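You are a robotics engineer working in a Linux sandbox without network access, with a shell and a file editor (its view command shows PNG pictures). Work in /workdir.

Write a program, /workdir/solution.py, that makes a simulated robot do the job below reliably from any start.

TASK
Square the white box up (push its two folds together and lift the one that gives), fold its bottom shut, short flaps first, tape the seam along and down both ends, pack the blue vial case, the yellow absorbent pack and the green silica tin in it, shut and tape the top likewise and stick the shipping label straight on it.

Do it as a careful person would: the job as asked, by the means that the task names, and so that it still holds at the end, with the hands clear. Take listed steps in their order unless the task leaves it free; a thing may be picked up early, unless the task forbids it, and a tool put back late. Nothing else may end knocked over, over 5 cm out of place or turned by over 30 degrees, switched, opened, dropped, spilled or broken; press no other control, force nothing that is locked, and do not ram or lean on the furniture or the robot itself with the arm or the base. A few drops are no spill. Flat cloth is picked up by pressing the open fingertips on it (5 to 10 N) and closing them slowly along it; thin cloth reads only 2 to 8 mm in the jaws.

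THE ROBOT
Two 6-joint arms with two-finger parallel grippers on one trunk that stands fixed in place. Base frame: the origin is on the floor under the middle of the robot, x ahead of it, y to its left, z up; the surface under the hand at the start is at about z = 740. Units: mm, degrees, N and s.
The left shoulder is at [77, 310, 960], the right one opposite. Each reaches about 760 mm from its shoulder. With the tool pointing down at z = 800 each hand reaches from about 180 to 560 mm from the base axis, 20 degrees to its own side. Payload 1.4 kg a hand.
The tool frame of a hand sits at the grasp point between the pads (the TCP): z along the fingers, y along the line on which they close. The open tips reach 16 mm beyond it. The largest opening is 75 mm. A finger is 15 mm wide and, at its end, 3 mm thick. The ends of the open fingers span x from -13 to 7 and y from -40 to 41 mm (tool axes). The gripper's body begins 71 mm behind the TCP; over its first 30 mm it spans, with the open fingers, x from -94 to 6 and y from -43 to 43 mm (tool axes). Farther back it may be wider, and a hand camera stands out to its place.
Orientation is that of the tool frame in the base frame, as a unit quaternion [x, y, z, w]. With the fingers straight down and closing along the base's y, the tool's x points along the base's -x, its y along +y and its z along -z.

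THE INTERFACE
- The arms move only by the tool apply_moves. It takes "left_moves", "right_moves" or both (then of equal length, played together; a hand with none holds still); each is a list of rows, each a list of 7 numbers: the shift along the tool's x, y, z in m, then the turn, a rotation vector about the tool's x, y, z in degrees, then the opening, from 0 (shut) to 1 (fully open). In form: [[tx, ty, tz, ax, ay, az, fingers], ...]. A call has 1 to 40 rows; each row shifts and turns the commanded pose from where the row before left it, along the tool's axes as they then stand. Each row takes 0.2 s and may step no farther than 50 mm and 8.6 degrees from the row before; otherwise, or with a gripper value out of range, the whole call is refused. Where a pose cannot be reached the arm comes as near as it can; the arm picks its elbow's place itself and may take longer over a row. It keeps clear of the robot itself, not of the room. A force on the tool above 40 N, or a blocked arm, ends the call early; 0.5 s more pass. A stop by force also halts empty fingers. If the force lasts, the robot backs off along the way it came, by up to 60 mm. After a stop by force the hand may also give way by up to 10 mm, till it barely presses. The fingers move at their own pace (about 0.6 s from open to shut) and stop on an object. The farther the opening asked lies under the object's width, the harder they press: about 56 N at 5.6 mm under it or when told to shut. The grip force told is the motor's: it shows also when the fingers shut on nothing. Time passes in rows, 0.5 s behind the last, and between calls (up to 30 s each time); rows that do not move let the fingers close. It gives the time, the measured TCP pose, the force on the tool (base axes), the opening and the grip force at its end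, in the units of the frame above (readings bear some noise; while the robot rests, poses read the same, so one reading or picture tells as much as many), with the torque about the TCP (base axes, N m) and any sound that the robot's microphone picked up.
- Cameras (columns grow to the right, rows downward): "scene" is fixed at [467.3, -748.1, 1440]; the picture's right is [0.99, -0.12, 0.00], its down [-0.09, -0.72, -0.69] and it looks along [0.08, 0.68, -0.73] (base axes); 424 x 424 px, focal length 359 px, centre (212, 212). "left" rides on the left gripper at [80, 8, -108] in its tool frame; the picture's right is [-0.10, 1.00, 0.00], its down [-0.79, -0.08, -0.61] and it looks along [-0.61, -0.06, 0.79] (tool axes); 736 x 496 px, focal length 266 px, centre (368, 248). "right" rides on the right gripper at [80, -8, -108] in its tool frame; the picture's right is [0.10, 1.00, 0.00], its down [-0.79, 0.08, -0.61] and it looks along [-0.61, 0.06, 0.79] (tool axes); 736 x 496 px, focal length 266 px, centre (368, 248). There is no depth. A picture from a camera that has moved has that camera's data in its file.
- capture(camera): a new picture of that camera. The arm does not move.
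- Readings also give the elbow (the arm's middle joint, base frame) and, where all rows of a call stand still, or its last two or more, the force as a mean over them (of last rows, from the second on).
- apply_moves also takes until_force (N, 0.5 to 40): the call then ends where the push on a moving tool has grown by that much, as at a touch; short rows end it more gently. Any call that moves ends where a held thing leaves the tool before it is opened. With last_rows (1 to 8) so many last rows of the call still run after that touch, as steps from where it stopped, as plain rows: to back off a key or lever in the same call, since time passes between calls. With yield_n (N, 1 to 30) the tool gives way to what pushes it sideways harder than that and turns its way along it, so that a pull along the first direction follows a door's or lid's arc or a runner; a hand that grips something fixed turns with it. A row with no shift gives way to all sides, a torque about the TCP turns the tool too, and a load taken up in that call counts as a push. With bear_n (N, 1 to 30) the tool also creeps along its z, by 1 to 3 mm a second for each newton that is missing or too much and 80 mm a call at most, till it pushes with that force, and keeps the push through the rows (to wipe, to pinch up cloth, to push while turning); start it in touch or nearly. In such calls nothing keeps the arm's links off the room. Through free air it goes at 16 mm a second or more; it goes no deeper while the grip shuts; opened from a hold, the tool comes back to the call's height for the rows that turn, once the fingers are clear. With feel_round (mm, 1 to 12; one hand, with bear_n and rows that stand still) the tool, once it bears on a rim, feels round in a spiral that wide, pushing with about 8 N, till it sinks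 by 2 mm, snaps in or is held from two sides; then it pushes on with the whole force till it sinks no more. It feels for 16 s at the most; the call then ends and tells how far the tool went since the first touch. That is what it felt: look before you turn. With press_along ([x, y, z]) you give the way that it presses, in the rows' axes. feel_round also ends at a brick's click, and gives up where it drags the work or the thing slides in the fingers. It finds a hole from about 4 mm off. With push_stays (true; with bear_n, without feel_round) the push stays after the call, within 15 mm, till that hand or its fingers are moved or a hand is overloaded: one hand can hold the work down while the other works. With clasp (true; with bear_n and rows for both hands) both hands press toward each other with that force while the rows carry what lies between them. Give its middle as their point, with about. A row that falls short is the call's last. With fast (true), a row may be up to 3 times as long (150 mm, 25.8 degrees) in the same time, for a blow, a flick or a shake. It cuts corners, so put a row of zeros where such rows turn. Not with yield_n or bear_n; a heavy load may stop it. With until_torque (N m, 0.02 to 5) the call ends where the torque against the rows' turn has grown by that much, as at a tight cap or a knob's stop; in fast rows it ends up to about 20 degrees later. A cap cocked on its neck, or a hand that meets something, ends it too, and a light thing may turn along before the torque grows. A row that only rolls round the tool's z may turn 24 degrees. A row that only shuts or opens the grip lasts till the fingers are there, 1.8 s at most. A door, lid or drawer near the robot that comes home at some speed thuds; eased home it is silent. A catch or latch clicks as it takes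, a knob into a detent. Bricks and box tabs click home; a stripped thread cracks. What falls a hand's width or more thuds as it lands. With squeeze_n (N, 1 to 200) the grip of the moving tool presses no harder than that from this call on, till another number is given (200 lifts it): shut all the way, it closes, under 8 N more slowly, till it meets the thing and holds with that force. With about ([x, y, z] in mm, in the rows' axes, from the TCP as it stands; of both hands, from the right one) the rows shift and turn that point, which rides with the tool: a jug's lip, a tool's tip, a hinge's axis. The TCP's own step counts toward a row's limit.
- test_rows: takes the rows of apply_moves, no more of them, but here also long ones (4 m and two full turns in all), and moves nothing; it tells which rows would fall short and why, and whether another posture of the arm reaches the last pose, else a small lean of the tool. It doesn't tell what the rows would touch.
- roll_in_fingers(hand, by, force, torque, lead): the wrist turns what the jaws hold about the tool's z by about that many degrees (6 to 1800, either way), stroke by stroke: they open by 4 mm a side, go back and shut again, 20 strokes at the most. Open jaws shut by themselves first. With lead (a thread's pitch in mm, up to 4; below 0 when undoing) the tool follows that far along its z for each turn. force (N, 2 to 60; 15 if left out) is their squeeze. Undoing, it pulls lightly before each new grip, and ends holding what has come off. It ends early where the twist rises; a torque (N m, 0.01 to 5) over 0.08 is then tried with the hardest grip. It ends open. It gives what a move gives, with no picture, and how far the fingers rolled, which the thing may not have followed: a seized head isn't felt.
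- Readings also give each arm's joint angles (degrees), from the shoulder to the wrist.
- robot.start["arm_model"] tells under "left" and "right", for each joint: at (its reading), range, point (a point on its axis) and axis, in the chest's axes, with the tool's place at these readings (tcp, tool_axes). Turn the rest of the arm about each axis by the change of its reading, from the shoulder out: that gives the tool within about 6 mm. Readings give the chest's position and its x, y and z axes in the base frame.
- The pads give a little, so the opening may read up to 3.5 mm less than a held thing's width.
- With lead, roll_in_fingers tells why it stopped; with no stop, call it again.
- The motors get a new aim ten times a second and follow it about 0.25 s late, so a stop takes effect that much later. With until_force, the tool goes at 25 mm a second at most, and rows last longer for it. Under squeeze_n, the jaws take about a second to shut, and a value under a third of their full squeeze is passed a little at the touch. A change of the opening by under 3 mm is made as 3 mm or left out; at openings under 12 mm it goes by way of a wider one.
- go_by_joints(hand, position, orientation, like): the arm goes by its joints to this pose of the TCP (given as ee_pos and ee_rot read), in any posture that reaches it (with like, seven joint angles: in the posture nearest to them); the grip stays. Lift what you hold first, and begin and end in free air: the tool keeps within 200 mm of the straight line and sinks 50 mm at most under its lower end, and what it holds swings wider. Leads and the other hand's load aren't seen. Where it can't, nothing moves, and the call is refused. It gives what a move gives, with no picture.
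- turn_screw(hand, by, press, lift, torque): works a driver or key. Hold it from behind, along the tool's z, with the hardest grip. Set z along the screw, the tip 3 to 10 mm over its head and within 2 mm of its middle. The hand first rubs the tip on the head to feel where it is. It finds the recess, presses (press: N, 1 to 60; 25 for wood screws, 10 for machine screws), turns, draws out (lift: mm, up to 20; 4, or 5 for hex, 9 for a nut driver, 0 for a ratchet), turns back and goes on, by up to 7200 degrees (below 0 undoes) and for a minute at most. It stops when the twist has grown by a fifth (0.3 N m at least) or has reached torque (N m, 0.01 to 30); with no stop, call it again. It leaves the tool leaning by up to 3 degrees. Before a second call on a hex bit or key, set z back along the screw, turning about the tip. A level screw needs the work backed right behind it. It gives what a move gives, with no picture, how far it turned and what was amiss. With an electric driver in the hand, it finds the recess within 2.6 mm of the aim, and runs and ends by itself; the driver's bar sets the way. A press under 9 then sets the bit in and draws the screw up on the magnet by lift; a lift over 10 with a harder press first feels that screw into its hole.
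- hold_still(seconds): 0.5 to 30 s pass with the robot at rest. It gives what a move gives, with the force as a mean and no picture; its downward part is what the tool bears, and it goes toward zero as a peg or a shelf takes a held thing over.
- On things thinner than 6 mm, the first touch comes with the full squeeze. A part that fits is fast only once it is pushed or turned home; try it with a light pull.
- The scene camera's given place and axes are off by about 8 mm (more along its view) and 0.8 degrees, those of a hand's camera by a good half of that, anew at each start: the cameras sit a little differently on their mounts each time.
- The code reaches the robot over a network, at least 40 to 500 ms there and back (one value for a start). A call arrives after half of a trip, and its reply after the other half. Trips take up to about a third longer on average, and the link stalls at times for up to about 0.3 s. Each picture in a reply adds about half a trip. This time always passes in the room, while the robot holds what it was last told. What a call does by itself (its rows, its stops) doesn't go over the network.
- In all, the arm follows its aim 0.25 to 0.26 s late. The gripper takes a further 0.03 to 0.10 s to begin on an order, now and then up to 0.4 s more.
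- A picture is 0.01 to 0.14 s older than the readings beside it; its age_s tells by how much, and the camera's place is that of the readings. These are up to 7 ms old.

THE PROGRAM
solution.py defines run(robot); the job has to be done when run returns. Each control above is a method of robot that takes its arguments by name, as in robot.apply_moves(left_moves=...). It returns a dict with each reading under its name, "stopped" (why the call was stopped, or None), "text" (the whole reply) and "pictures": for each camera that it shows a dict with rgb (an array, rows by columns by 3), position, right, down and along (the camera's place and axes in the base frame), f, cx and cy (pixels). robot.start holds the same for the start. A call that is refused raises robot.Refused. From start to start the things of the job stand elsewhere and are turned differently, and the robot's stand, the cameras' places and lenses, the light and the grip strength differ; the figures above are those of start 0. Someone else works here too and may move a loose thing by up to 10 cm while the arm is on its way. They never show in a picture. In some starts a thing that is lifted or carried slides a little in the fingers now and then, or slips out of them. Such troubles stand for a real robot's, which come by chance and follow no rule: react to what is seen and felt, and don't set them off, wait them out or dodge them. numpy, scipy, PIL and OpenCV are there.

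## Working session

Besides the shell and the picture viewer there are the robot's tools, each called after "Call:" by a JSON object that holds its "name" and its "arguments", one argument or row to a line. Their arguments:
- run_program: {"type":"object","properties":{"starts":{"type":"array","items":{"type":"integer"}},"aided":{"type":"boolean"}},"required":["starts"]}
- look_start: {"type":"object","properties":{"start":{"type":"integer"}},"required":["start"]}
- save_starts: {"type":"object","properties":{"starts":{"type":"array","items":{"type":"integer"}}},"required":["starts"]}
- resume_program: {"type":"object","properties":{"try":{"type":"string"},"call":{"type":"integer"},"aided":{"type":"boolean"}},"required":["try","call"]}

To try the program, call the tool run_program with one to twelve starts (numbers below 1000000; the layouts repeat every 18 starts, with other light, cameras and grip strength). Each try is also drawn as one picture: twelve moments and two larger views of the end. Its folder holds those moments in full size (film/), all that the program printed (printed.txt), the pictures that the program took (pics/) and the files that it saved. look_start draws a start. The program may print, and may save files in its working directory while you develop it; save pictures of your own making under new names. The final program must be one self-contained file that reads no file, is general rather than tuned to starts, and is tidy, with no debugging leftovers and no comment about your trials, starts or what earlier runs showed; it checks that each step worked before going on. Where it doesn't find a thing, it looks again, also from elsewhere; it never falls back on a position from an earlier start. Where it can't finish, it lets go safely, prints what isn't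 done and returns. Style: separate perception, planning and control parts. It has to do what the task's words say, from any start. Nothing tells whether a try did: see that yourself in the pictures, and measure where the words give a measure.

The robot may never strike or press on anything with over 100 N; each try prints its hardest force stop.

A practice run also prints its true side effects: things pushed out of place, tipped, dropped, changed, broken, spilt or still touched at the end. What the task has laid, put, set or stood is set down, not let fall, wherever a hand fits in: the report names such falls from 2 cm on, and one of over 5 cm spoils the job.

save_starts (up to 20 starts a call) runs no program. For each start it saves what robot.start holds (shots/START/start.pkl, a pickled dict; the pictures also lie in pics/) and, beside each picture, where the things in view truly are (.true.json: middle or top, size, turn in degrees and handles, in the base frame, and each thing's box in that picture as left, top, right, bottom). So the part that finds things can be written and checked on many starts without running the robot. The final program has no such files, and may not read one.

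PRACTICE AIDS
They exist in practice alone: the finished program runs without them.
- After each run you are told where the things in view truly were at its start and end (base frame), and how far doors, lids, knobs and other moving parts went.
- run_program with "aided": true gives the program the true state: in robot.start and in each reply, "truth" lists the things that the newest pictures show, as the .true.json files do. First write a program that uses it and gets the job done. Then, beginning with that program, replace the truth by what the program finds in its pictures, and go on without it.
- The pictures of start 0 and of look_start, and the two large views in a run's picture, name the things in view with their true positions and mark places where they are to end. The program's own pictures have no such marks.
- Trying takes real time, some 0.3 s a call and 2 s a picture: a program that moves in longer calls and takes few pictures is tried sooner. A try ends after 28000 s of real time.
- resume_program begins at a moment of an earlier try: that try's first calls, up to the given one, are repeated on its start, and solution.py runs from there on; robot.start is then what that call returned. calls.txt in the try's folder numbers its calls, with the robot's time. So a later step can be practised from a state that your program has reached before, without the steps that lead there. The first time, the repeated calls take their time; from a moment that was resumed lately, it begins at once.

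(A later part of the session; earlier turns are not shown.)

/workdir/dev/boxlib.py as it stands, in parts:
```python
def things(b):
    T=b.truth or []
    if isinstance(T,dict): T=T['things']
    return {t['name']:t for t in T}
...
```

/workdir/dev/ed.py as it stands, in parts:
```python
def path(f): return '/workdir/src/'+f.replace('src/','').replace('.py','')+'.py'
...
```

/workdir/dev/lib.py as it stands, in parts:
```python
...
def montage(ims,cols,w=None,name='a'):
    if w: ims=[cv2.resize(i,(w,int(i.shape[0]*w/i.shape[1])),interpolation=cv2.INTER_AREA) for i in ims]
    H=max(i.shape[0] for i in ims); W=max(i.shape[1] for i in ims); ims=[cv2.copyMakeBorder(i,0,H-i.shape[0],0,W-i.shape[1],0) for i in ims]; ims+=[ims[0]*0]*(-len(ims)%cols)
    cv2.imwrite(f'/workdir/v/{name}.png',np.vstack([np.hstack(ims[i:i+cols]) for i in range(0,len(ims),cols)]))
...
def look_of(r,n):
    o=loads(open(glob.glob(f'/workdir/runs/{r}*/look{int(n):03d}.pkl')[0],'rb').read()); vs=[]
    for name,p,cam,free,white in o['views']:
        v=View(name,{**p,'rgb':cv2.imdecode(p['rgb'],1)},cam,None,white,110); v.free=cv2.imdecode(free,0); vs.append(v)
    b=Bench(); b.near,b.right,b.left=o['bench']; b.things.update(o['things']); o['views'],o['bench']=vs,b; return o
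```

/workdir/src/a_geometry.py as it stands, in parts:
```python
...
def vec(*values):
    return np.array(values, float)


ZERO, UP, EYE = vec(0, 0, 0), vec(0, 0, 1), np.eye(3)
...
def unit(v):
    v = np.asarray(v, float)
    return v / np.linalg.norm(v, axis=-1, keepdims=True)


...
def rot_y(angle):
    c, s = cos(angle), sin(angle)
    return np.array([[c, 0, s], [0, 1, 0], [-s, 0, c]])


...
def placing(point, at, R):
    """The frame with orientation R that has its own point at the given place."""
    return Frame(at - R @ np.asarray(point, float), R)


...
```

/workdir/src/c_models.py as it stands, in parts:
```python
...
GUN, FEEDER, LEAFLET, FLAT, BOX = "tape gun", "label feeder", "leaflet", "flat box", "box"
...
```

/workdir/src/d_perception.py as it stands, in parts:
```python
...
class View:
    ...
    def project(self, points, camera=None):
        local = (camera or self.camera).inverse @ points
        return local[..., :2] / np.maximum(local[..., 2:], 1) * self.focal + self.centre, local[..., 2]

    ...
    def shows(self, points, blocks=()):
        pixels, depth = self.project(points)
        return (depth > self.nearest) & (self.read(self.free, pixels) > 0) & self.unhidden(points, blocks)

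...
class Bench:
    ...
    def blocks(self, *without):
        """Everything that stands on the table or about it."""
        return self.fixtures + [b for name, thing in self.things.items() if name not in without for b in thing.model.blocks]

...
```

View /workdir/v/a.png

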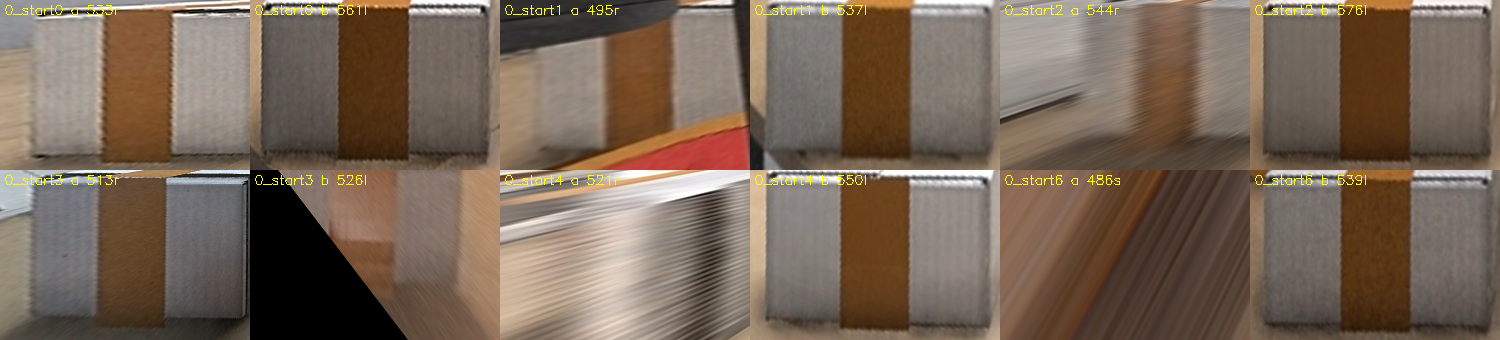

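View /workdir/runs/100_start2/film.png

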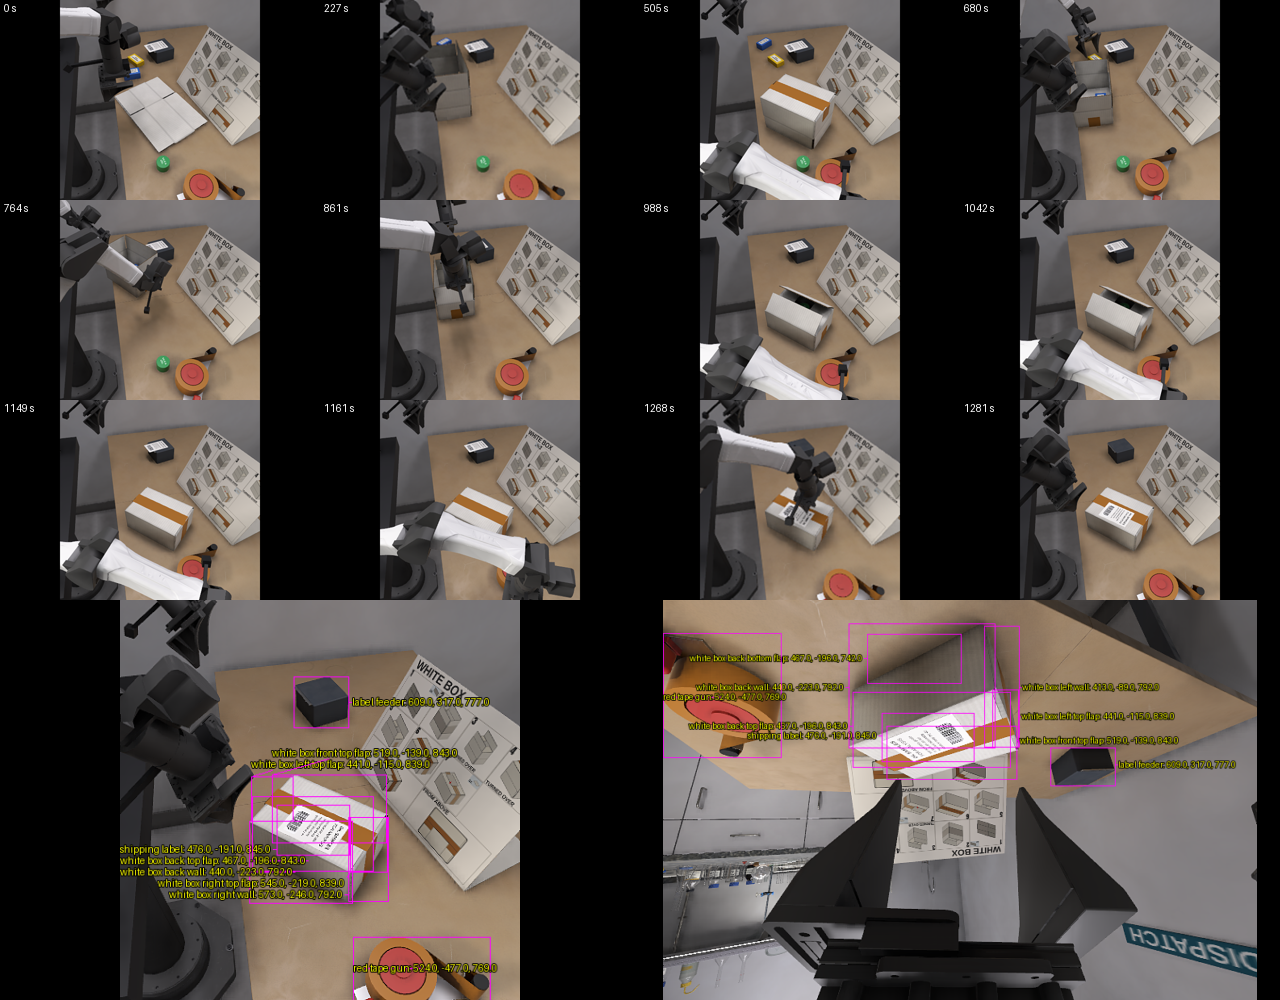

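```bash
cd /workdir && export OMP_NUM_THREADS=1; sed -n '/^PINCHING_TIP/,$p' src/e_planning3.py; cat > dev/t1.py <<'E'
import sys; sys.path.insert(0,'dev'); from lib import *
best=[]
for r in ('100_start2','100_start6'):
  for f in sorted(glob.glob(f'runs/{r}/look*.pkl'))[::3]:
    o=look_of(r,f[-7:-4]); L=o['bench'].things[LEAFLET]
    fr=L.place@placing((-148.5,0,0),ZERO,rot_y(-63))
    for v in o['views']:
        if v.name=='scene': continue
        g=fr@vec(*product(np.linspace(-140,140,8),np.linspace(-200,200,10),[0]))
        s=v.shows(g,o['bench'].blocks(LEAFLET)); d=np.linalg.norm(g-v.camera.p,axis=1)
        best.append(((s/d**2*np.abs(unit(g-v.camera.p)@fr.R[:,2])).sum()*s.mean()**2,r,f[-7:-4],v.name))
best.sort(reverse=True); print(best[:4]); ims=[]
for _,r,n,c in best[:2]:
    o=look_of(r,n); v=[v for v in o['views'] if v.name==c][0]; fr=o['bench'].things[LEAFLET].place@placing((-148.5,0,0),ZERO,rot_y(-63))
    g=fr@np.stack(np.meshgrid(np.linspace(148,-148,520),np.linspace(210,-210,740),[0],indexing='ij'),-1)[:,:,0]
    ims.append(cv2.remap(v.rgb[:,:,::-1],v.project(g)[0].astype(np.float32),None,cv2.INTER_CUBIC))
montage(ims,2)
E
python dev/t1.py
```

```text
PINCHING_TIP = vec(-3, 0, 16)


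def pitched(grasp, pitch):
    """A grasp of the label, turned down about the fingertips."""
    return placing(PINCHING_TIP, grasp @ PINCHING_TIP, rot_y(pitch) @ grasp.R)


@recipe(swing=(-45, 0, 45), aside=(-15, 0, 15), pitch=(0, 14, 40), flipped=[False, True])
def peeling(feeder, swing, aside, pitch, flipped):
    """The left hand pinches by its faces the end of the label that stands out, and lifts it off the feeder."""
    script, label, opening = Script(), feeder.place @ Frame(LABEL_PLACE), HOLDING[LABEL].opening
    pinch = vec(LABEL_PINCH - LABEL_SIZE[0] / 2 - 8 * abs(sin(swing)), aside, 0)
    script.grasp = placing(PINCHING_TIP, pinch, rot_z(swing) @ axes(X, Y * (1 - 2 * flipped)))
    tool = label @ pitched(script.grasp, pitch)
    script.add("ready", feeder.model, False, left=Aim(tool.backed(45), opening), right=REST["right"])
    script.add("take", FEEDER_BODY.at(feeder.place), left=Aim(tool, opening))
    for along, height in ((0, 8), (4, 25), (14, 50), (14, 100)):
        script.add("peel", left=Aim(tool.shifted(label.R @ vec(along, 0, height)), 0.0))
    return script


@recipe(station=((420, 490, 560), (-230, -130, 40), (85, 128, 160)), pitch=(20, 23, 34),
        press_toward=(-10, 45, 110), press_tilt=(10, 22, 36), press_roll=(-100, 0, 100), half=[-1, 1])
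def labelling(carton, grasp, pitch, press_toward, press_tilt, press_roll, half):
    """The label's hanging end is set on first. The right hand holds it while the left lets go.

    It is then dabbed down all over; rubbing would drag the box along.
    """
    script, box, length = Script(), carton.solid, LABEL_SIZE[0]
    label = carton.top @ Frame((0, half * 30, 0), rot_z(180))

    def lay(height, grip=0.0, back=0):
        nearer = length - np.sqrt(length ** 2 - min(height, 60) ** 2)
        return Aim(label @ pitched(grasp, pitch).shifted((nearer - back, 0, height + grip * FULL_OPENING / 2)), grip)

    def press(height, force=0, along=22, across=0):
        R = label.R.T @ leaning(press_toward, press_tilt, press_toward + press_roll)
        return touch(label, (along, across, height), R, -UP, force)

    script.add("ready", box, left=lay(105), right=Aim(press(100).tool.backed(60), 0.0))
    for height in (65, 45, 25, 12, 4):
        script.add("lay", box, left=lay(height))
    for height, force in ((30, 0), (0, 0), (0, 8)):
        script.add("press", box, right=press(height, force))
    for height, back in ((4, 0), (4, 0), (4, 35), (40, 70)):
        script.add("let go", box, left=lay(height, 0.2, back))
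    script.add("let go", box, right=press(16))
    script.add("away", box, left=REST["left"])
    for along, across in product(np.linspace(-50, 50, 7), (-27, 0, 27)):
        for height, force in ((16, 0), (0, 7), (0, 7), (16, 0), (16, 0)):
            script.add("dab", box, right=press(height, force, along, across))
    script.add("dab", box, right=press(60))
    return script
[(np.float64(0.000259886212049631), '100_start6', '235', 'right'), (np.float64(9.886679426749857e-05), '100_start2', '407', 'left'), (np.float64(9.443652262032321e-05), '100_start6', '200', 'left'), (np.float64(9.436146039608237e-05), '100_start6', '457', 'right')]
```

View /workdir/v/a.png

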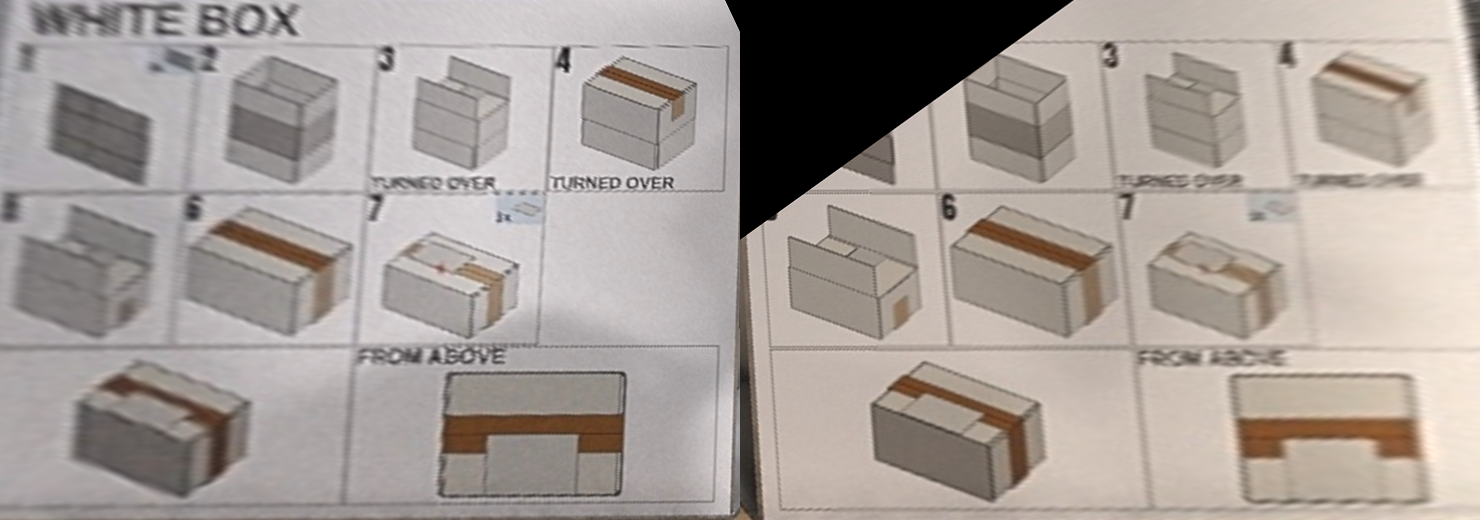

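Call:
{"name": "run_program", "arguments": {
  "starts": [25,27,28,29,31,32,33,34],
  "aided": true
}}

```text
start 25: the program ran to its end; ended at 1416 s after 620 calls; force stops 0; side effects: none; picture: runs/101_start25/film.png
truly, at the start (base frame, mm): blue vial case middle [489.0, 252.0, 759.0], turned 105.0 degrees; white box inside top [446.0, 53.0, 818.0], turned -109.0 degrees; yellow absorbent pack middle [377.0, 250.0, 755.0], turned -12.0 degrees; green silica tin middle [418.0, -256.0, 758.0], turned -96.0 degrees; shipping label middle [611.0, 263.0, 815.0], turned -80.0 degrees; white box back bottom flap middle [356.0, -75.0, 751.0], turned to 0.0 degrees (shut 90.0, open 0.0); white box right bottom flap middle [348.0, -109.0, 744.0], turned to -0.0 degrees (shut 90.0, open 0.0); white box back wall middle [440.0, -104.0, 751.0], turned to 178.0 degrees (shut 90.0, open 0.0); white box right wall middle [428.0, -137.0, 744.0], turned to 2.0 degrees (shut 90.0, open 0.0); white box left bottom flap middle [420.0, 99.0, 748.0], turned to 0.0 degrees (shut 90.0, open 0.0); white box front bottom flap middle [404.0, 67.0, 742.0], turned to 0.0 degrees (shut 90.0, open 0.0); white box right top flap middle [509.0, -164.0, 744.0], turned to -0.0 degrees (shut 90.0, open 0.0); white box back top flap middle [524.0, -133.0, 751.0], turned to 0.0 degrees (shut 90.0, open 0.0); white box left wall middle [500.0, 71.0, 748.0], turned to 2.0 degrees (shut 90.0, open 0.0); white box front top flap middle [573.0, 9.0, 742.0], turned to 0.0 degrees (shut 90.0, open 0.0); label feeder middle [636.0, 268.0, 777.0], turned -80.0 degrees
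truly, at the end (base frame, mm): white box middle [544.0, -10.0, 792.0], turned -64.0 degrees; shipping label middle [448.0, -58.0, 845.0], turned -152.0 degrees; white box back top flap middle [441.0, -63.0, 843.0], turned to 90.2 degrees (shut 90.0, open 0.0); white box back wall middle [407.0, -80.0, 792.0], turned to 90.6 degrees (shut 90.0, open 0.0); white box left top flap middle [443.0, 21.0, 839.0], turned to 89.9 degrees (shut 90.0, open 0.0); white box left wall middle [426.0, 55.0, 792.0], turned to 89.4 degrees (shut 90.0, open 0.0); white box right top flap middle [508.0, -111.0, 839.0], turned to 89.9 degrees (shut 90.0, open 0.0); white box right wall middle [525.0, -145.0, 792.0], turned to 89.4 degrees (shut 90.0, open 0.0); white box front top flap middle [510.0, -27.0, 843.0], turned to 90.2 degrees (shut 90.0, open 0.0); white box back bottom flap middle [441.0, -63.0, 742.0], turned to 90.0 degrees (shut 90.0, open 0.0); red tape gun middle [552.0, -354.0, 769.0], turned -1.0 degrees; label feeder middle [636.0, 268.0, 777.0], turned -80.0 degrees
truly, parts that move: white box back bottom flap turns from 90 (shut) to 0 (open) degrees: 0 at the start, -0.9 to 90.3 on the way, 90 at the end; white box right bottom flap turns from 90 (shut) to 0 (open) degrees: -0 at the start, -0.7 to 131.9 on the way, 89.7 at the end; white box back wall turns from 90 (shut) to 0 (open) degrees: 178 at the start, 66.7 to 178 on the way, 90.6 at the end; white box right wall turns from 90 (shut) to 0 (open) degrees: 2 at the start, 2 to 113.3 on the way, 89.4 at the end; white box left bottom flap turns from 90 (shut) to 0 (open) degrees: 0 at the start, 0 to 151.2 on the way, 89.7 at the end; white box front bottom flap turns from 90 (shut) to 0 (open) degrees: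 0 at the start, -0.8 to 90.3 on the way, 90 at the end; white box right top flap turns from 90 (shut) to 0 (open) degrees: -0 at the start, -0.4 to 136.2 on the way, 89.9 at the end; white box back top flap turns from 90 (shut) to 0 (open) degrees: 0 at the start, -0.3 to 90.3 on the way, 90.2 at the end
[199] A try failed, as the tape gun has slid in the fingers.
[360] A try failed, as the box has been moved.
[620] END cpu 190

start 27: the program ran to its end; ended at 1320 s after 594 calls; force stops 0; side effects: none; picture: runs/101_start27/film.png
truly, at the start (base frame, mm): white box middle [469.0, -30.0, 742.0], turned -100.0 degrees; blue vial case middle [522.0, 163.0, 759.0], turned -77.0 degrees; white box inside top [425.0, -23.0, 818.0], turned -100.0 degrees; yellow absorbent pack middle [420.0, 164.0, 755.0], turned -8.0 degrees; green silica tin middle [500.0, -321.0, 758.0], turned -121.0 degrees; shipping label middle [586.0, 293.0, 815.0], turned -76.0 degrees; white box back bottom flap middle [356.0, -163.0, 751.0], turned to 0.0 degrees (shut 90.0, open 0.0); white box right bottom flap middle [354.0, -198.0, 744.0], turned to -0.0 degrees (shut 90.0, open 0.0); white box front bottom flap middle [382.0, -15.0, 742.0], turned to 0.0 degrees (shut 90.0, open 0.0); white box back wall middle [444.0, -178.0, 751.0], turned to 178.0 degrees (shut 90.0, open 0.0); white box left bottom flap middle [392.0, 19.0, 748.0], turned to 0.0 degrees (shut 90.0, open 0.0); white box right wall middle [438.0, -213.0, 744.0], turned to 2.0 degrees (shut 90.0, open 0.0); white box left wall middle [475.0, 4.0, 748.0], turned to 2.0 degrees (shut 90.0, open 0.0); white box back top flap middle [531.0, -193.0, 751.0], turned to 0.0 degrees (shut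 90.0, open 0.0); white box front top flap middle [557.0, -46.0, 742.0], turned to 0.0 degrees (shut 90.0, open 0.0); white box left top flap middle [559.0, -10.0, 748.0], turned to 0.0 degrees (shut 90.0, open 0.0)
truly, at the end (base frame, mm): white box middle [546.0, -103.0, 792.0], turned -44.0 degrees; shipping label middle [471.0, -182.0, 845.0], turned -132.0 degrees; white box back top flap middle [469.0, -189.0, 843.0], turned to 90.3 degrees (shut 90.0, open 0.0); white box left top flap middle [442.0, -108.0, 839.0], turned to 90.0 degrees (shut 90.0, open 0.0); white box back wall middle [442.0, -216.0, 792.0], turned to 91.7 degrees (shut 90.0, open 0.0); white box left wall middle [414.0, -82.0, 792.0], turned to 88.3 degrees (shut 90.0, open 0.0); white box front top flap middle [519.0, -131.0, 843.0], turned to 90.3 degrees (shut 90.0, open 0.0); white box right top flap middle [546.0, -212.0, 839.0], turned to 90.0 degrees (shut 90.0, open 0.0); white box right wall middle [574.0, -238.0, 792.0], turned to 88.3 degrees (shut 90.0, open 0.0); label feeder middle [611.0, 299.0, 777.0], turned -76.0 degrees; red tape gun middle [553.0, -488.0, 769.0], turned 9.0 degrees
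truly, parts that move: white box back bottom flap turns from 90 (shut) to 0 (open) degrees: 0 at the start, -1.1 to 90.3 on the way, 90 at the end; white box right bottom flap turns from 90 (shut) to 0 (open) degrees: -0 at the start, -1.1 to 132.6 on the way, 89.7 at the end; white box front bottom flap turns from 90 (shut) to 0 (open) degrees: 0 at the start, -1.2 to 90.3 on the way, 90 at the end; white box back wall turns from 90 (shut) to 0 (open) degrees: 178 at the start, 66.3 to 178 on the way, 91.7 at the end; white box left bottom flap turns from 90 (shut) to 0 (open) degrees: 0 at the start, -0.9 to 149.5 on the way, 89.7 at the end; white box right wall turns from 90 (shut) to 0 (open) degrees: 2 at the start, 2 to 113.7 on the way, 88.3 at the end; white box left wall turns from 90 (shut) to 0 (open) degrees: 2 at the start, 2 to 113.7 on the way, 88.3 at the end; white box back top flap turns from 90 (shut) to 0 (open) degrees: 0 at the start, 0 to 90.3 on the way, 90.3 at the end
[356] A try failed, as the box has been moved.
[594] END cpu 164

start 28: the program ran to its end; ended at 1268 s after 552 calls; force stops 5, the hardest at 49 N; side effects: parcel left top is still touched; parcel right top is still touched; picture: runs/101_start28/film.png
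truly, at the start (base frame, mm): blue vial case middle [511.0, 359.0, 759.0], turned 153.0 degrees; white box inside top [504.0, 69.0, 818.0], turned -111.0 degrees; yellow absorbent pack middle [439.0, 251.0, 755.0], turned 165.0 degrees; green silica tin middle [420.0, -279.0, 758.0], turned -77.0 degrees; shipping label middle [726.0, 295.0, 815.0], turned -93.0 degrees; white box right bottom flap middle [401.0, -90.0, 744.0], turned to -0.0 degrees (shut 90.0, open 0.0); white box back bottom flap middle [410.0, -56.0, 751.0], turned to 0.0 degrees (shut 90.0, open 0.0); white box right wall middle [481.0, -120.0, 744.0], turned to 2.0 degrees (shut 90.0, open 0.0); white box back wall middle [493.0, -87.0, 751.0], turned to 178.0 degrees (shut 90.0, open 0.0); white box left bottom flap middle [478.0, 116.0, 748.0], turned to 0.0 degrees (shut 90.0, open 0.0); white box front bottom flap middle [462.0, 84.0, 742.0], turned to 0.0 degrees (shut 90.0, open 0.0); white box right top flap middle [560.0, -150.0, 744.0], turned to -0.0 degrees (shut 90.0, open 0.0); white box back top flap middle [576.0, -118.0, 751.0], turned to 0.0 degrees (shut 90.0, open 0.0); white box left wall middle [558.0, 86.0, 748.0], turned to 2.0 degrees (shut 90.0, open 0.0); white box front top flap middle [629.0, 22.0, 742.0], turned to 0.0 degrees (shut 90.0, open 0.0); white box left top flap middle [638.0, 56.0, 748.0], turned to 0.0 degrees (shut 90.0, open 0.0)
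truly, at the end (base frame, mm): white box middle [515.0, 3.0, 792.0], turned -94.0 degrees; green silica tin middle [469.0, 7.0, 803.0], turned 15.0 degrees; shipping label middle [726.0, 295.0, 815.0], turned -93.0 degrees; white box left top flap middle [446.0, 116.0, 877.0], turned to 2.2 degrees (shut 90.0, open 0.0); white box right top flap middle [431.0, -104.0, 877.0], turned to 2.5 degrees (shut 90.0, open 0.0); white box left wall middle [446.0, 117.0, 792.0], turned to 87.4 degrees (shut 90.0, open 0.0); white box right wall middle [431.0, -106.0, 792.0], turned to 87.4 degrees (shut 90.0, open 0.0); white box front top flap middle [511.0, 4.0, 881.0], turned to 6.9 degrees (shut 90.0, open 0.0); white box back top flap middle [363.0, 8.0, 881.0], turned to 1.2 degrees (shut 90.0, open 0.0); white box left bottom flap middle [445.0, 79.0, 745.0], turned to 89.7 degrees (shut 90.0, open 0.0); white box back wall middle [362.0, 8.0, 792.0], turned to 92.6 degrees (shut 90.0, open 0.0); red tape gun middle [497.0, -469.0, 769.0], turned 59.0 degrees; label feeder middle [752.0, 294.0, 777.0], turned -93.0 degrees
truly, parts that move: white box right bottom flap turns from 90 (shut) to 0 (open) degrees: -0 at the start, -0.3 to 136.2 on the way, 89.7 at the end; white box back bottom flap turns from 90 (shut) to 0 (open) degrees: 0 at the start, -1.5 to 90.3 on the way, 90 at the end; white box right wall turns from 90 (shut) to 0 (open) degrees: 2 at the start, 2 to 114.9 on the way, 87.4 at the end; white box back wall turns from 90 (shut) to 0 (open) degrees: 178 at the start, 65.1 to 178 on the way, 92.6 at the end; white box left bottom flap turns from 90 (shut) to 0 (open) degrees: 0 at the start, -1.2 to 149.8 on the way, 89.7 at the end; white box front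 bottom flap turns from 90 (shut) to 0 (open) degrees: 0 at the start, -1.5 to 90.3 on the way, 90 at the end; white box right top flap turns from 90 (shut) to 0 (open) degrees: -0 at the start, -0.6 to 2.6 on the way, 2.5 at the end; white box back top flap turns from 90 (shut) to 0 (open) degrees: 0 at the start, 0 to 7.1 on the way, 1.2 at the end
[421] A try failed, as a move was stopped: stopped in row 21 (right hand): the force on the tool passed its limit at 44 N (the readings are from after the stop); the commanded pose is now the measured one.
[451] A try failed, as a move was stopped: stopped in row 21 (right hand): the force on the tool passed its limit at 46 N (the readings are from after the stop); the commanded pose is now the measured one.
[504] A try failed, as a move was stopped: stopped in row 21 (right hand): the force on the tool passed its limit at 49 N (the readings are from after the stop); the commanded pose is now the measured one.
[522] A try failed, as a move was stopped: stopped in row 21 (left hand): the force on the tool passed its limit at 44 N (the readings are from after the stop); the commanded pose is now the measured one.
[552] A try failed, as a move was stopped: stopped in row 21 (right hand): the force on the tool passed its limit at 44 N (the readings are from after the stop); the commanded pose is now the measured one.
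[552] ERR Trouble('5 tries in a row failed') ['persist:2493']

start 29: the program ran to its end; ended at 1356 s after 589 calls; force stops 0; side effects: none; picture: runs/101_start29/film.png
truly, at the start (base frame, mm): white box middle [522.0, 157.0, 742.0], turned -80.0 degrees; blue vial case middle [495.0, 439.0, 759.0], turned -166.0 degrees; white box inside top [478.0, 149.0, 818.0], turned -80.0 degrees; yellow absorbent pack middle [380.0, 366.0, 755.0], turned -58.0 degrees; green silica tin middle [520.0, -168.0, 758.0], turned -86.0 degrees; shipping label middle [627.0, 423.0, 815.0], turned -80.0 degrees; white box back bottom flap middle [462.0, -6.0, 751.0], turned to 0.0 degrees (shut 90.0, open 0.0); white box right bottom flap middle [472.0, -40.0, 744.0], turned to -0.0 degrees (shut 90.0, open 0.0); white box front bottom flap middle [435.0, 141.0, 742.0], turned to 0.0 degrees (shut 90.0, open 0.0); white box left bottom flap middle [432.0, 176.0, 748.0], turned to 0.0 degrees (shut 90.0, open 0.0); white box left wall middle [516.0, 192.0, 748.0], turned to 2.0 degrees (shut 90.0, open 0.0); white box back wall middle [549.0, 10.0, 751.0], turned to 178.0 degrees (shut 90.0, open 0.0); white box right wall middle [556.0, -25.0, 744.0], turned to 2.0 degrees (shut 90.0, open 0.0); label feeder middle [652.0, 427.0, 777.0], turned -80.0 degrees; white box left top flap middle [599.0, 207.0, 748.0], turned to 0.0 degrees (shut 90.0, open 0.0); white box front top flap middle [610.0, 173.0, 742.0], turned to 0.0 degrees (shut 90.0, open 0.0)
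truly, at the end (base frame, mm): white box middle [535.0, -7.0, 792.0], turned -64.0 degrees; shipping label middle [434.0, -59.0, 845.0], turned -152.0 degrees; white box back top flap middle [432.0, -60.0, 843.0], turned to 90.3 degrees (shut 90.0, open 0.0); white box back wall middle [398.0, -77.0, 792.0], turned to 90.6 degrees (shut 90.0, open 0.0); white box left top flap middle [434.0, 24.0, 839.0], turned to 90.0 degrees (shut 90.0, open 0.0); white box left wall middle [417.0, 58.0, 792.0], turned to 89.4 degrees (shut 90.0, open 0.0); white box right top flap middle [499.0, -108.0, 839.0], turned to 90.0 degrees (shut 90.0, open 0.0); white box right wall middle [516.0, -142.0, 792.0], turned to 89.4 degrees (shut 90.0, open 0.0); white box front top flap middle [501.0, -24.0, 843.0], turned to 90.2 degrees (shut 90.0, open 0.0); white box back bottom flap middle [432.0, -60.0, 742.0], turned to 90.0 degrees (shut 90.0, open 0.0); red tape gun middle [557.0, -299.0, 769.0], turned 21.0 degrees
truly, parts that move: white box back bottom flap turns from 90 (shut) to 0 (open) degrees: 0 at the start, -1.4 to 90.3 on the way, 90 at the end; white box right bottom flap turns from 90 (shut) to 0 (open) degrees: -0 at the start, -0.3 to 135.2 on the way, 89.7 at the end; white box front bottom flap turns from 90 (shut) to 0 (open) degrees: 0 at the start, 0 to 90.3 on the way, 90 at the end; white box left bottom flap turns from 90 (shut) to 0 (open) degrees: 0 at the start, 0 to 151.6 on the way, 89.7 at the end; white box left wall turns from 90 (shut) to 0 (open) degrees: 2 at the start, 2 to 116.6 on the way, 89.4 at the end; white box back wall turns from 90 (shut) to 0 (open) degrees: 178 at the start, 63.4 to 178 on the way, 90.6 at the end; white box right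 wall turns from 90 (shut) to 0 (open) degrees: 2 at the start, 2 to 116.6 on the way, 89.4 at the end; white box left top flap turns from 90 (shut) to 0 (open) degrees: 0 at the start, -1.5 to 149.3 on the way, 90 at the end
[589] END cpu 201

start 31: the program ran to its end; ended at 1365 s after 645 calls; force stops 0; side effects: none; picture: runs/101_start31/film.png
truly, at the start (base frame, mm): white box middle [446.0, 158.0, 742.0], turned -92.0 degrees; blue vial case middle [506.0, 449.0, 759.0], turned 71.0 degrees; white box inside top [402.0, 160.0, 818.0], turned -92.0 degrees; yellow absorbent pack middle [381.0, 355.0, 755.0], turned 88.0 degrees; green silica tin middle [397.0, -228.0, 758.0], turned -85.0 degrees; shipping label middle [638.0, 315.0, 815.0], turned -94.0 degrees; white box back bottom flap middle [351.0, 12.0, 751.0], turned to 0.0 degrees (shut 90.0, open 0.0); white box right bottom flap middle [354.0, -23.0, 744.0], turned to -0.0 degrees (shut 90.0, open 0.0); white box left bottom flap middle [363.0, 197.0, 748.0], turned to 0.0 degrees (shut 90.0, open 0.0); white box left wall middle [448.0, 193.0, 748.0], turned to 2.0 degrees (shut 90.0, open 0.0); white box back wall middle [440.0, 8.0, 751.0], turned to 178.0 degrees (shut 90.0, open 0.0); white box front bottom flap middle [358.0, 162.0, 742.0], turned to 0.0 degrees (shut 90.0, open 0.0); white box right wall middle [439.0, -27.0, 744.0], turned to 2.0 degrees (shut 90.0, open 0.0); white box left top flap middle [533.0, 190.0, 748.0], turned to 0.0 degrees (shut 90.0, open 0.0); white box front top flap middle [535.0, 154.0, 742.0], turned to 0.0 degrees (shut 90.0, open 0.0); white box back top flap middle [529.0, 5.0, 751.0], turned to 0.0 degrees (shut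 90.0, open 0.0)
truly, at the end (base frame, mm): white box middle [546.0, -8.0, 792.0], turned -64.0 degrees; shipping label middle [447.0, -54.0, 845.0], turned -156.0 degrees; white box back top flap middle [443.0, -61.0, 843.0], turned to 90.3 degrees (shut 90.0, open 0.0); white box back wall middle [409.0, -77.0, 792.0], turned to 91.4 degrees (shut 90.0, open 0.0); white box right top flap middle [509.0, -109.0, 839.0], turned to 90.0 degrees (shut 90.0, open 0.0); white box left top flap middle [446.0, 24.0, 839.0], turned to 90.0 degrees (shut 90.0, open 0.0); white box left wall middle [429.0, 58.0, 792.0], turned to 88.6 degrees (shut 90.0, open 0.0); white box right wall middle [526.0, -143.0, 792.0], turned to 88.6 degrees (shut 90.0, open 0.0); white box front top flap middle [512.0, -24.0, 843.0], turned to 90.2 degrees (shut 90.0, open 0.0); white box back bottom flap middle [443.0, -61.0, 742.0], turned to 90.0 degrees (shut 90.0, open 0.0); red tape gun middle [576.0, -274.0, 769.0], turned 27.0 degrees; label feeder middle [663.0, 313.0, 777.0], turned -94.0 degrees
truly, parts that move: white box back bottom flap turns from 90 (shut) to 0 (open) degrees: 0 at the start, -0.3 to 90.3 on the way, 90 at the end; white box right bottom flap turns from 90 (shut) to 0 (open) degrees: -0 at the start, -1.8 to 136 on the way, 89.7 at the end; white box left bottom flap turns from 90 (shut) to 0 (open) degrees: 0 at the start, -0.7 to 151.6 on the way, 89.7 at the end; white box left wall turns from 90 (shut) to 0 (open) degrees: 2 at the start, 2 to 115.2 on the way, 88.6 at the end; white box back wall turns from 90 (shut) to 0 (open) degrees: 178 at the start, 64.8 to 178 on the way, 91.4 at the end; white box front bottom flap turns from 90 (shut) to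 0 (open) degrees: 0 at the start, 0 to 90.4 on the way, 90 at the end; white box right wall turns from 90 (shut) to 0 (open) degrees: 2 at the start, 2 to 115.2 on the way, 88.6 at the end; white box left top flap turns from 90 (shut) to 0 (open) degrees: 0 at the start, -1.5 to 151.4 on the way, 90 at the end
[346] A try failed, as a move was stopped: stopped in row 10 (left hand): the held thing left the tool; the commanded pose is now the measured one.
[381] A try failed, as the yellow absorbent pack is not to be seen in the box.
[645] END cpu 241

start 32: the program ran to its end; ended at 1460 s after 593 calls; force stops 0; side effects: none; picture: runs/101_start32/film.png
truly, at the start (base frame, mm): white box middle [455.0, -44.0, 742.0], turned -83.0 degrees; blue vial case middle [514.0, 340.0, 759.0], turned 24.0 degrees; white box inside top [410.0, -49.0, 818.0], turned -83.0 degrees; yellow absorbent pack middle [352.0, 200.0, 755.0], turned -90.0 degrees; green silica tin middle [313.0, -320.0, 758.0], turned -84.0 degrees; shipping label middle [446.0, 176.0, 815.0], turned -99.0 degrees; white box front bottom flap middle [366.0, -55.0, 742.0], turned to 0.0 degrees (shut 90.0, open 0.0); white box back bottom flap middle [384.0, -203.0, 751.0], turned to 0.0 degrees (shut 90.0, open 0.0); white box left bottom flap middle [366.0, -19.0, 748.0], turned to 0.0 degrees (shut 90.0, open 0.0); white box right bottom flap middle [392.0, -238.0, 744.0], turned to -0.0 degrees (shut 90.0, open 0.0); white box back wall middle [472.0, -193.0, 751.0], turned to 178.0 degrees (shut 90.0, open 0.0); white box left wall middle [451.0, -9.0, 748.0], turned to 2.0 degrees (shut 90.0, open 0.0); white box right wall middle [476.0, -228.0, 744.0], turned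 to 2.0 degrees (shut 90.0, open 0.0); white box front top flap middle [543.0, -34.0, 742.0], turned to 0.0 degrees (shut 90.0, open 0.0); white box left top flap middle [535.0, 0.0, 748.0], turned to 0.0 degrees (shut 90.0, open 0.0); white box back top flap middle [560.0, -183.0, 751.0], turned to 0.0 degrees (shut 90.0, open 0.0)
truly, at the end (base frame, mm): white box middle [528.0, -109.0, 792.0], turned -57.0 degrees; shipping label middle [434.0, -166.0, 845.0], turned -146.0 degrees; white box back top flap middle [431.0, -172.0, 843.0], turned to 90.3 degrees (shut 90.0, open 0.0); white box back wall middle [400.0, -193.0, 792.0], turned to 90.1 degrees (shut 90.0, open 0.0); white box left top flap middle [423.0, -90.0, 839.0], turned to 90.0 degrees (shut 90.0, open 0.0); white box right top flap middle [504.0, -212.0, 839.0], turned to 90.0 degrees (shut 90.0, open 0.0); white box front top flap middle [496.0, -130.0, 843.0], turned to 90.2 degrees (shut 90.0, open 0.0); white box left wall middle [402.0, -58.0, 792.0], turned to 89.9 degrees (shut 90.0, open 0.0); label feeder middle [472.0, 172.0, 777.0], turned -99.0 degrees; white box back bottom flap middle [431.0, -172.0, 742.0], turned to 90.0 degrees (shut 90.0, open 0.0); white box right wall middle [525.0, -244.0, 792.0], turned to 89.9 degrees (shut 90.0, open 0.0); red tape gun middle [557.0, -458.0, 769.0], turned -6.0 degrees
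truly, parts that move: white box front bottom flap turns from 90 (shut) to 0 (open) degrees: 0 at the start, -1.5 to 90.3 on the way, 90 at the end; white box back bottom flap turns from 90 (shut) to 0 (open) degrees: 0 at the start, -1.5 to 90.3 on the way, 90 at the end; white box left bottom flap turns from 90 (shut) to 0 (open) degrees: 0 at the start, -0.1 to 148.4 on the way, 89.7 at the end; white box right bottom flap turns from 90 (shut) to 0 (open) degrees: -0 at the start, -0 to 134 on the way, 89.7 at the end; white box back wall turns from 90 (shut) to 0 (open) degrees: 178 at the start, 68 to 178 on the way, 90.1 at the end; white box left wall turns from 90 (shut) to 0 (open) degrees: 2 at the start, 2 to 112 on the way, 89.9 at the end; white box right wall turns from 90 (shut) to 0 (open) degrees: 2 at the start, 2 to 91.6 on the way, 89.9 at the end; white box front top flap turns from 90 (shut) to 0 (open) degrees: 0 at the start, -6.4 to 90.3 on the way, 90.2 at the end
[327]  FAIL packing (396,-21,125) feeder/0@take2=10
[593] END cpu 254

start 33: the program ran to its end; ended at 1333 s after 561 calls; force stops 0; side effects: none; picture: runs/101_start33/film.png
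truly, at the start (base frame, mm): white box middle [445.0, 125.0, 742.0], turned -90.0 degrees; blue vial case middle [632.0, 219.0, 759.0], turned 148.0 degrees; white box inside top [400.0, 125.0, 818.0], turned -90.0 degrees; yellow absorbent pack middle [339.0, 291.0, 755.0], turned -93.0 degrees; green silica tin middle [350.0, -215.0, 758.0], turned -90.0 degrees; shipping label middle [565.0, 390.0, 815.0], turned -90.0 degrees; white box back bottom flap middle [356.0, -25.0, 751.0], turned to 0.0 degrees (shut 90.0, open 0.0); white box front bottom flap middle [356.0, 125.0, 742.0], turned to 0.0 degrees (shut 90.0, open 0.0); white box back wall middle [445.0, -25.0, 751.0], turned to 178.0 degrees (shut 90.0, open 0.0); white box left bottom flap middle [360.0, 160.0, 748.0], turned to 0.0 degrees (shut 90.0, open 0.0); white box left wall middle [445.0, 160.0, 748.0], turned to 2.0 degrees (shut 90.0, open 0.0); white box back top flap middle [534.0, -25.0, 751.0], turned to 0.0 degrees (shut 90.0, open 0.0); white box front top flap middle [534.0, 125.0, 742.0], turned to 0.0 degrees (shut 90.0, open 0.0); white box left top flap middle [530.0, 160.0, 748.0], turned to 0.0 degrees (shut 90.0, open 0.0); red tape gun middle [479.0, -296.0, 769.0], turned 10.0 degrees; label feeder middle [591.0, 390.0, 777.0], turned -90.0 degrees
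truly, at the end (base frame, mm): white box middle [553.0, -64.0, 792.0], turned -32.0 degrees; shipping label middle [500.0, -153.0, 845.0], turned -123.0 degrees; white box back top flap middle [491.0, -161.0, 843.0], turned to 90.3 degrees (shut 90.0, open 0.0); white box left top flap middle [449.0, -90.0, 839.0], turned to 90.0 degrees (shut 90.0, open 0.0); white box back wall middle [470.0, -194.0, 792.0], turned to 90.0 degrees (shut 90.0, open 0.0); white box left wall middle [417.0, -69.0, 792.0], turned to 90.0 degrees (shut 90.0, open 0.0); white box front top flap middle [532.0, -96.0, 843.0], turned to 90.2 degrees (shut 90.0, open 0.0); red tape gun middle [474.0, -301.0, 769.0], turned 9.0 degrees; label feeder middle [591.0, 390.0, 777.0], turned -90.0 degrees
truly, parts that move: white box back bottom flap turns from 90 (shut) to 0 (open) degrees: 0 at the start, -1.5 to 90.3 on the way, 90 at the end; white box front bottom flap turns from 90 (shut) to 0 (open) degrees: 0 at the start, -1.5 to 90.3 on the way, 90 at the end; white box back wall turns from 90 (shut) to 0 (open) degrees: 178 at the start, 65.4 to 178 on the way, 90 at the end; white box left bottom flap turns from 90 (shut) to 0 (open) degrees: 0 at the start, 0 to 149.7 on the way, 89.8 at the end; white box left wall turns from 90 (shut) to 0 (open) degrees: 2 at the start, 2 to 114.6 on the way, 90 at the end; white box back top flap turns from 90 (shut) to 0 (open) degrees: 0 at the start, -1.1 to 90.3 on the way, 90.3 at the end; white box front top flap turns from 90 (shut) to 0 (open) degrees: 0 at the start, -1.4 to 90.3 on the way, 90.2 at the end; white box left top flap turns from 90 (shut) to 0 (open) degrees: 0 at the start, 0 to 142.9 on the way, 90 at the end
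[561] END cpu 190

start 34: the program ran to its end; ended at 1213 s after 568 calls; force stops 0; side effects: none; picture: runs/101_start34/film.png
truly, at the start (base frame, mm): blue vial case middle [437.0, 341.0, 759.0], turned -73.0 degrees; white box inside top [447.0, -62.0, 818.0], turned -107.0 degrees; yellow absorbent pack middle [385.0, 146.0, 755.0], turned 150.0 degrees; green silica tin middle [390.0, -367.0, 758.0], turned -58.0 degrees; shipping label middle [706.0, 212.0, 815.0], turned -106.0 degrees; white box back bottom flap middle [360.0, -193.0, 751.0], turned to 0.0 degrees (shut 90.0, open 0.0); white box front bottom flap middle [404.0, -49.0, 742.0], turned to 0.0 degrees (shut 90.0, open 0.0); white box left bottom flap middle [419.0, -17.0, 748.0], turned to 0.0 degrees (shut 90.0, open 0.0); white box back wall middle [445.0, -219.0, 751.0], turned to 178.0 degrees (shut 90.0, open 0.0); white box left wall middle [500.0, -42.0, 748.0], turned to 2.0 degrees (shut 90.0, open 0.0); white box back top flap middle [530.0, -245.0, 751.0], turned to 0.0 degrees (shut 90.0, open 0.0); white box front top flap middle [574.0, -101.0, 742.0], turned to 0.0 degrees (shut 90.0, open 0.0); white box left top flap middle [581.0, -67.0, 748.0], turned to 0.0 degrees (shut 90.0, open 0.0)
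truly, at the end (base frame, mm): white box middle [543.0, -128.0, 792.0], turned -44.0 degrees; shipping label middle [470.0, -211.0, 845.0], turned -133.0 degrees; white box back top flap middle [463.0, -211.0, 843.0], turned to 90.3 degrees (shut 90.0, open 0.0); white box left top flap middle [437.0, -132.0, 839.0], turned to 90.0 degrees (shut 90.0, open 0.0); white box back wall middle [437.0, -239.0, 792.0], turned to 90.5 degrees (shut 90.0, open 0.0); white box left wall middle [409.0, -106.0, 792.0], turned to 89.5 degrees (shut 90.0, open 0.0); white box front top flap middle [516.0, -155.0, 843.0], turned to 90.3 degrees (shut 90.0, open 0.0); white box right top flap middle [543.0, -235.0, 839.0], turned to 90.0 degrees (shut 90.0, open 0.0)
truly, parts that move: white box back bottom flap turns from 90 (shut) to 0 (open) degrees: 0 at the start, -1.4 to 90.3 on the way, 90 at the end; white box front bottom flap turns from 90 (shut) to 0 (open) degrees: 0 at the start, 0 to 90.3 on the way, 90 at the end; white box left bottom flap turns from 90 (shut) to 0 (open) degrees: 0 at the start, 0 to 150.8 on the way, 89.7 at the end; white box back wall turns from 90 (shut) to 0 (open) degrees: 178 at the start, 67 to 178 on the way, 90.5 at the end; white box left wall turns from 90 (shut) to 0 (open) degrees: 2 at the start, 2 to 113 on the way, 89.5 at the end; white box back top flap turns from 90 (shut) to 0 (open) degrees: 0 at the start, -0.8 to 90.3 on the way, 90.3 at the end; white box front top flap turns from 90 (shut) to 0 (open) degrees: 0 at the start, -7.6 to 90.3 on the way, 90.3 at the end; white box left top flap turns from 90 (shut) to 0 (open) degrees: 0 at the start, -0.5 to 147.9 on the way, 90 at the end
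[568] END cpu 161
```

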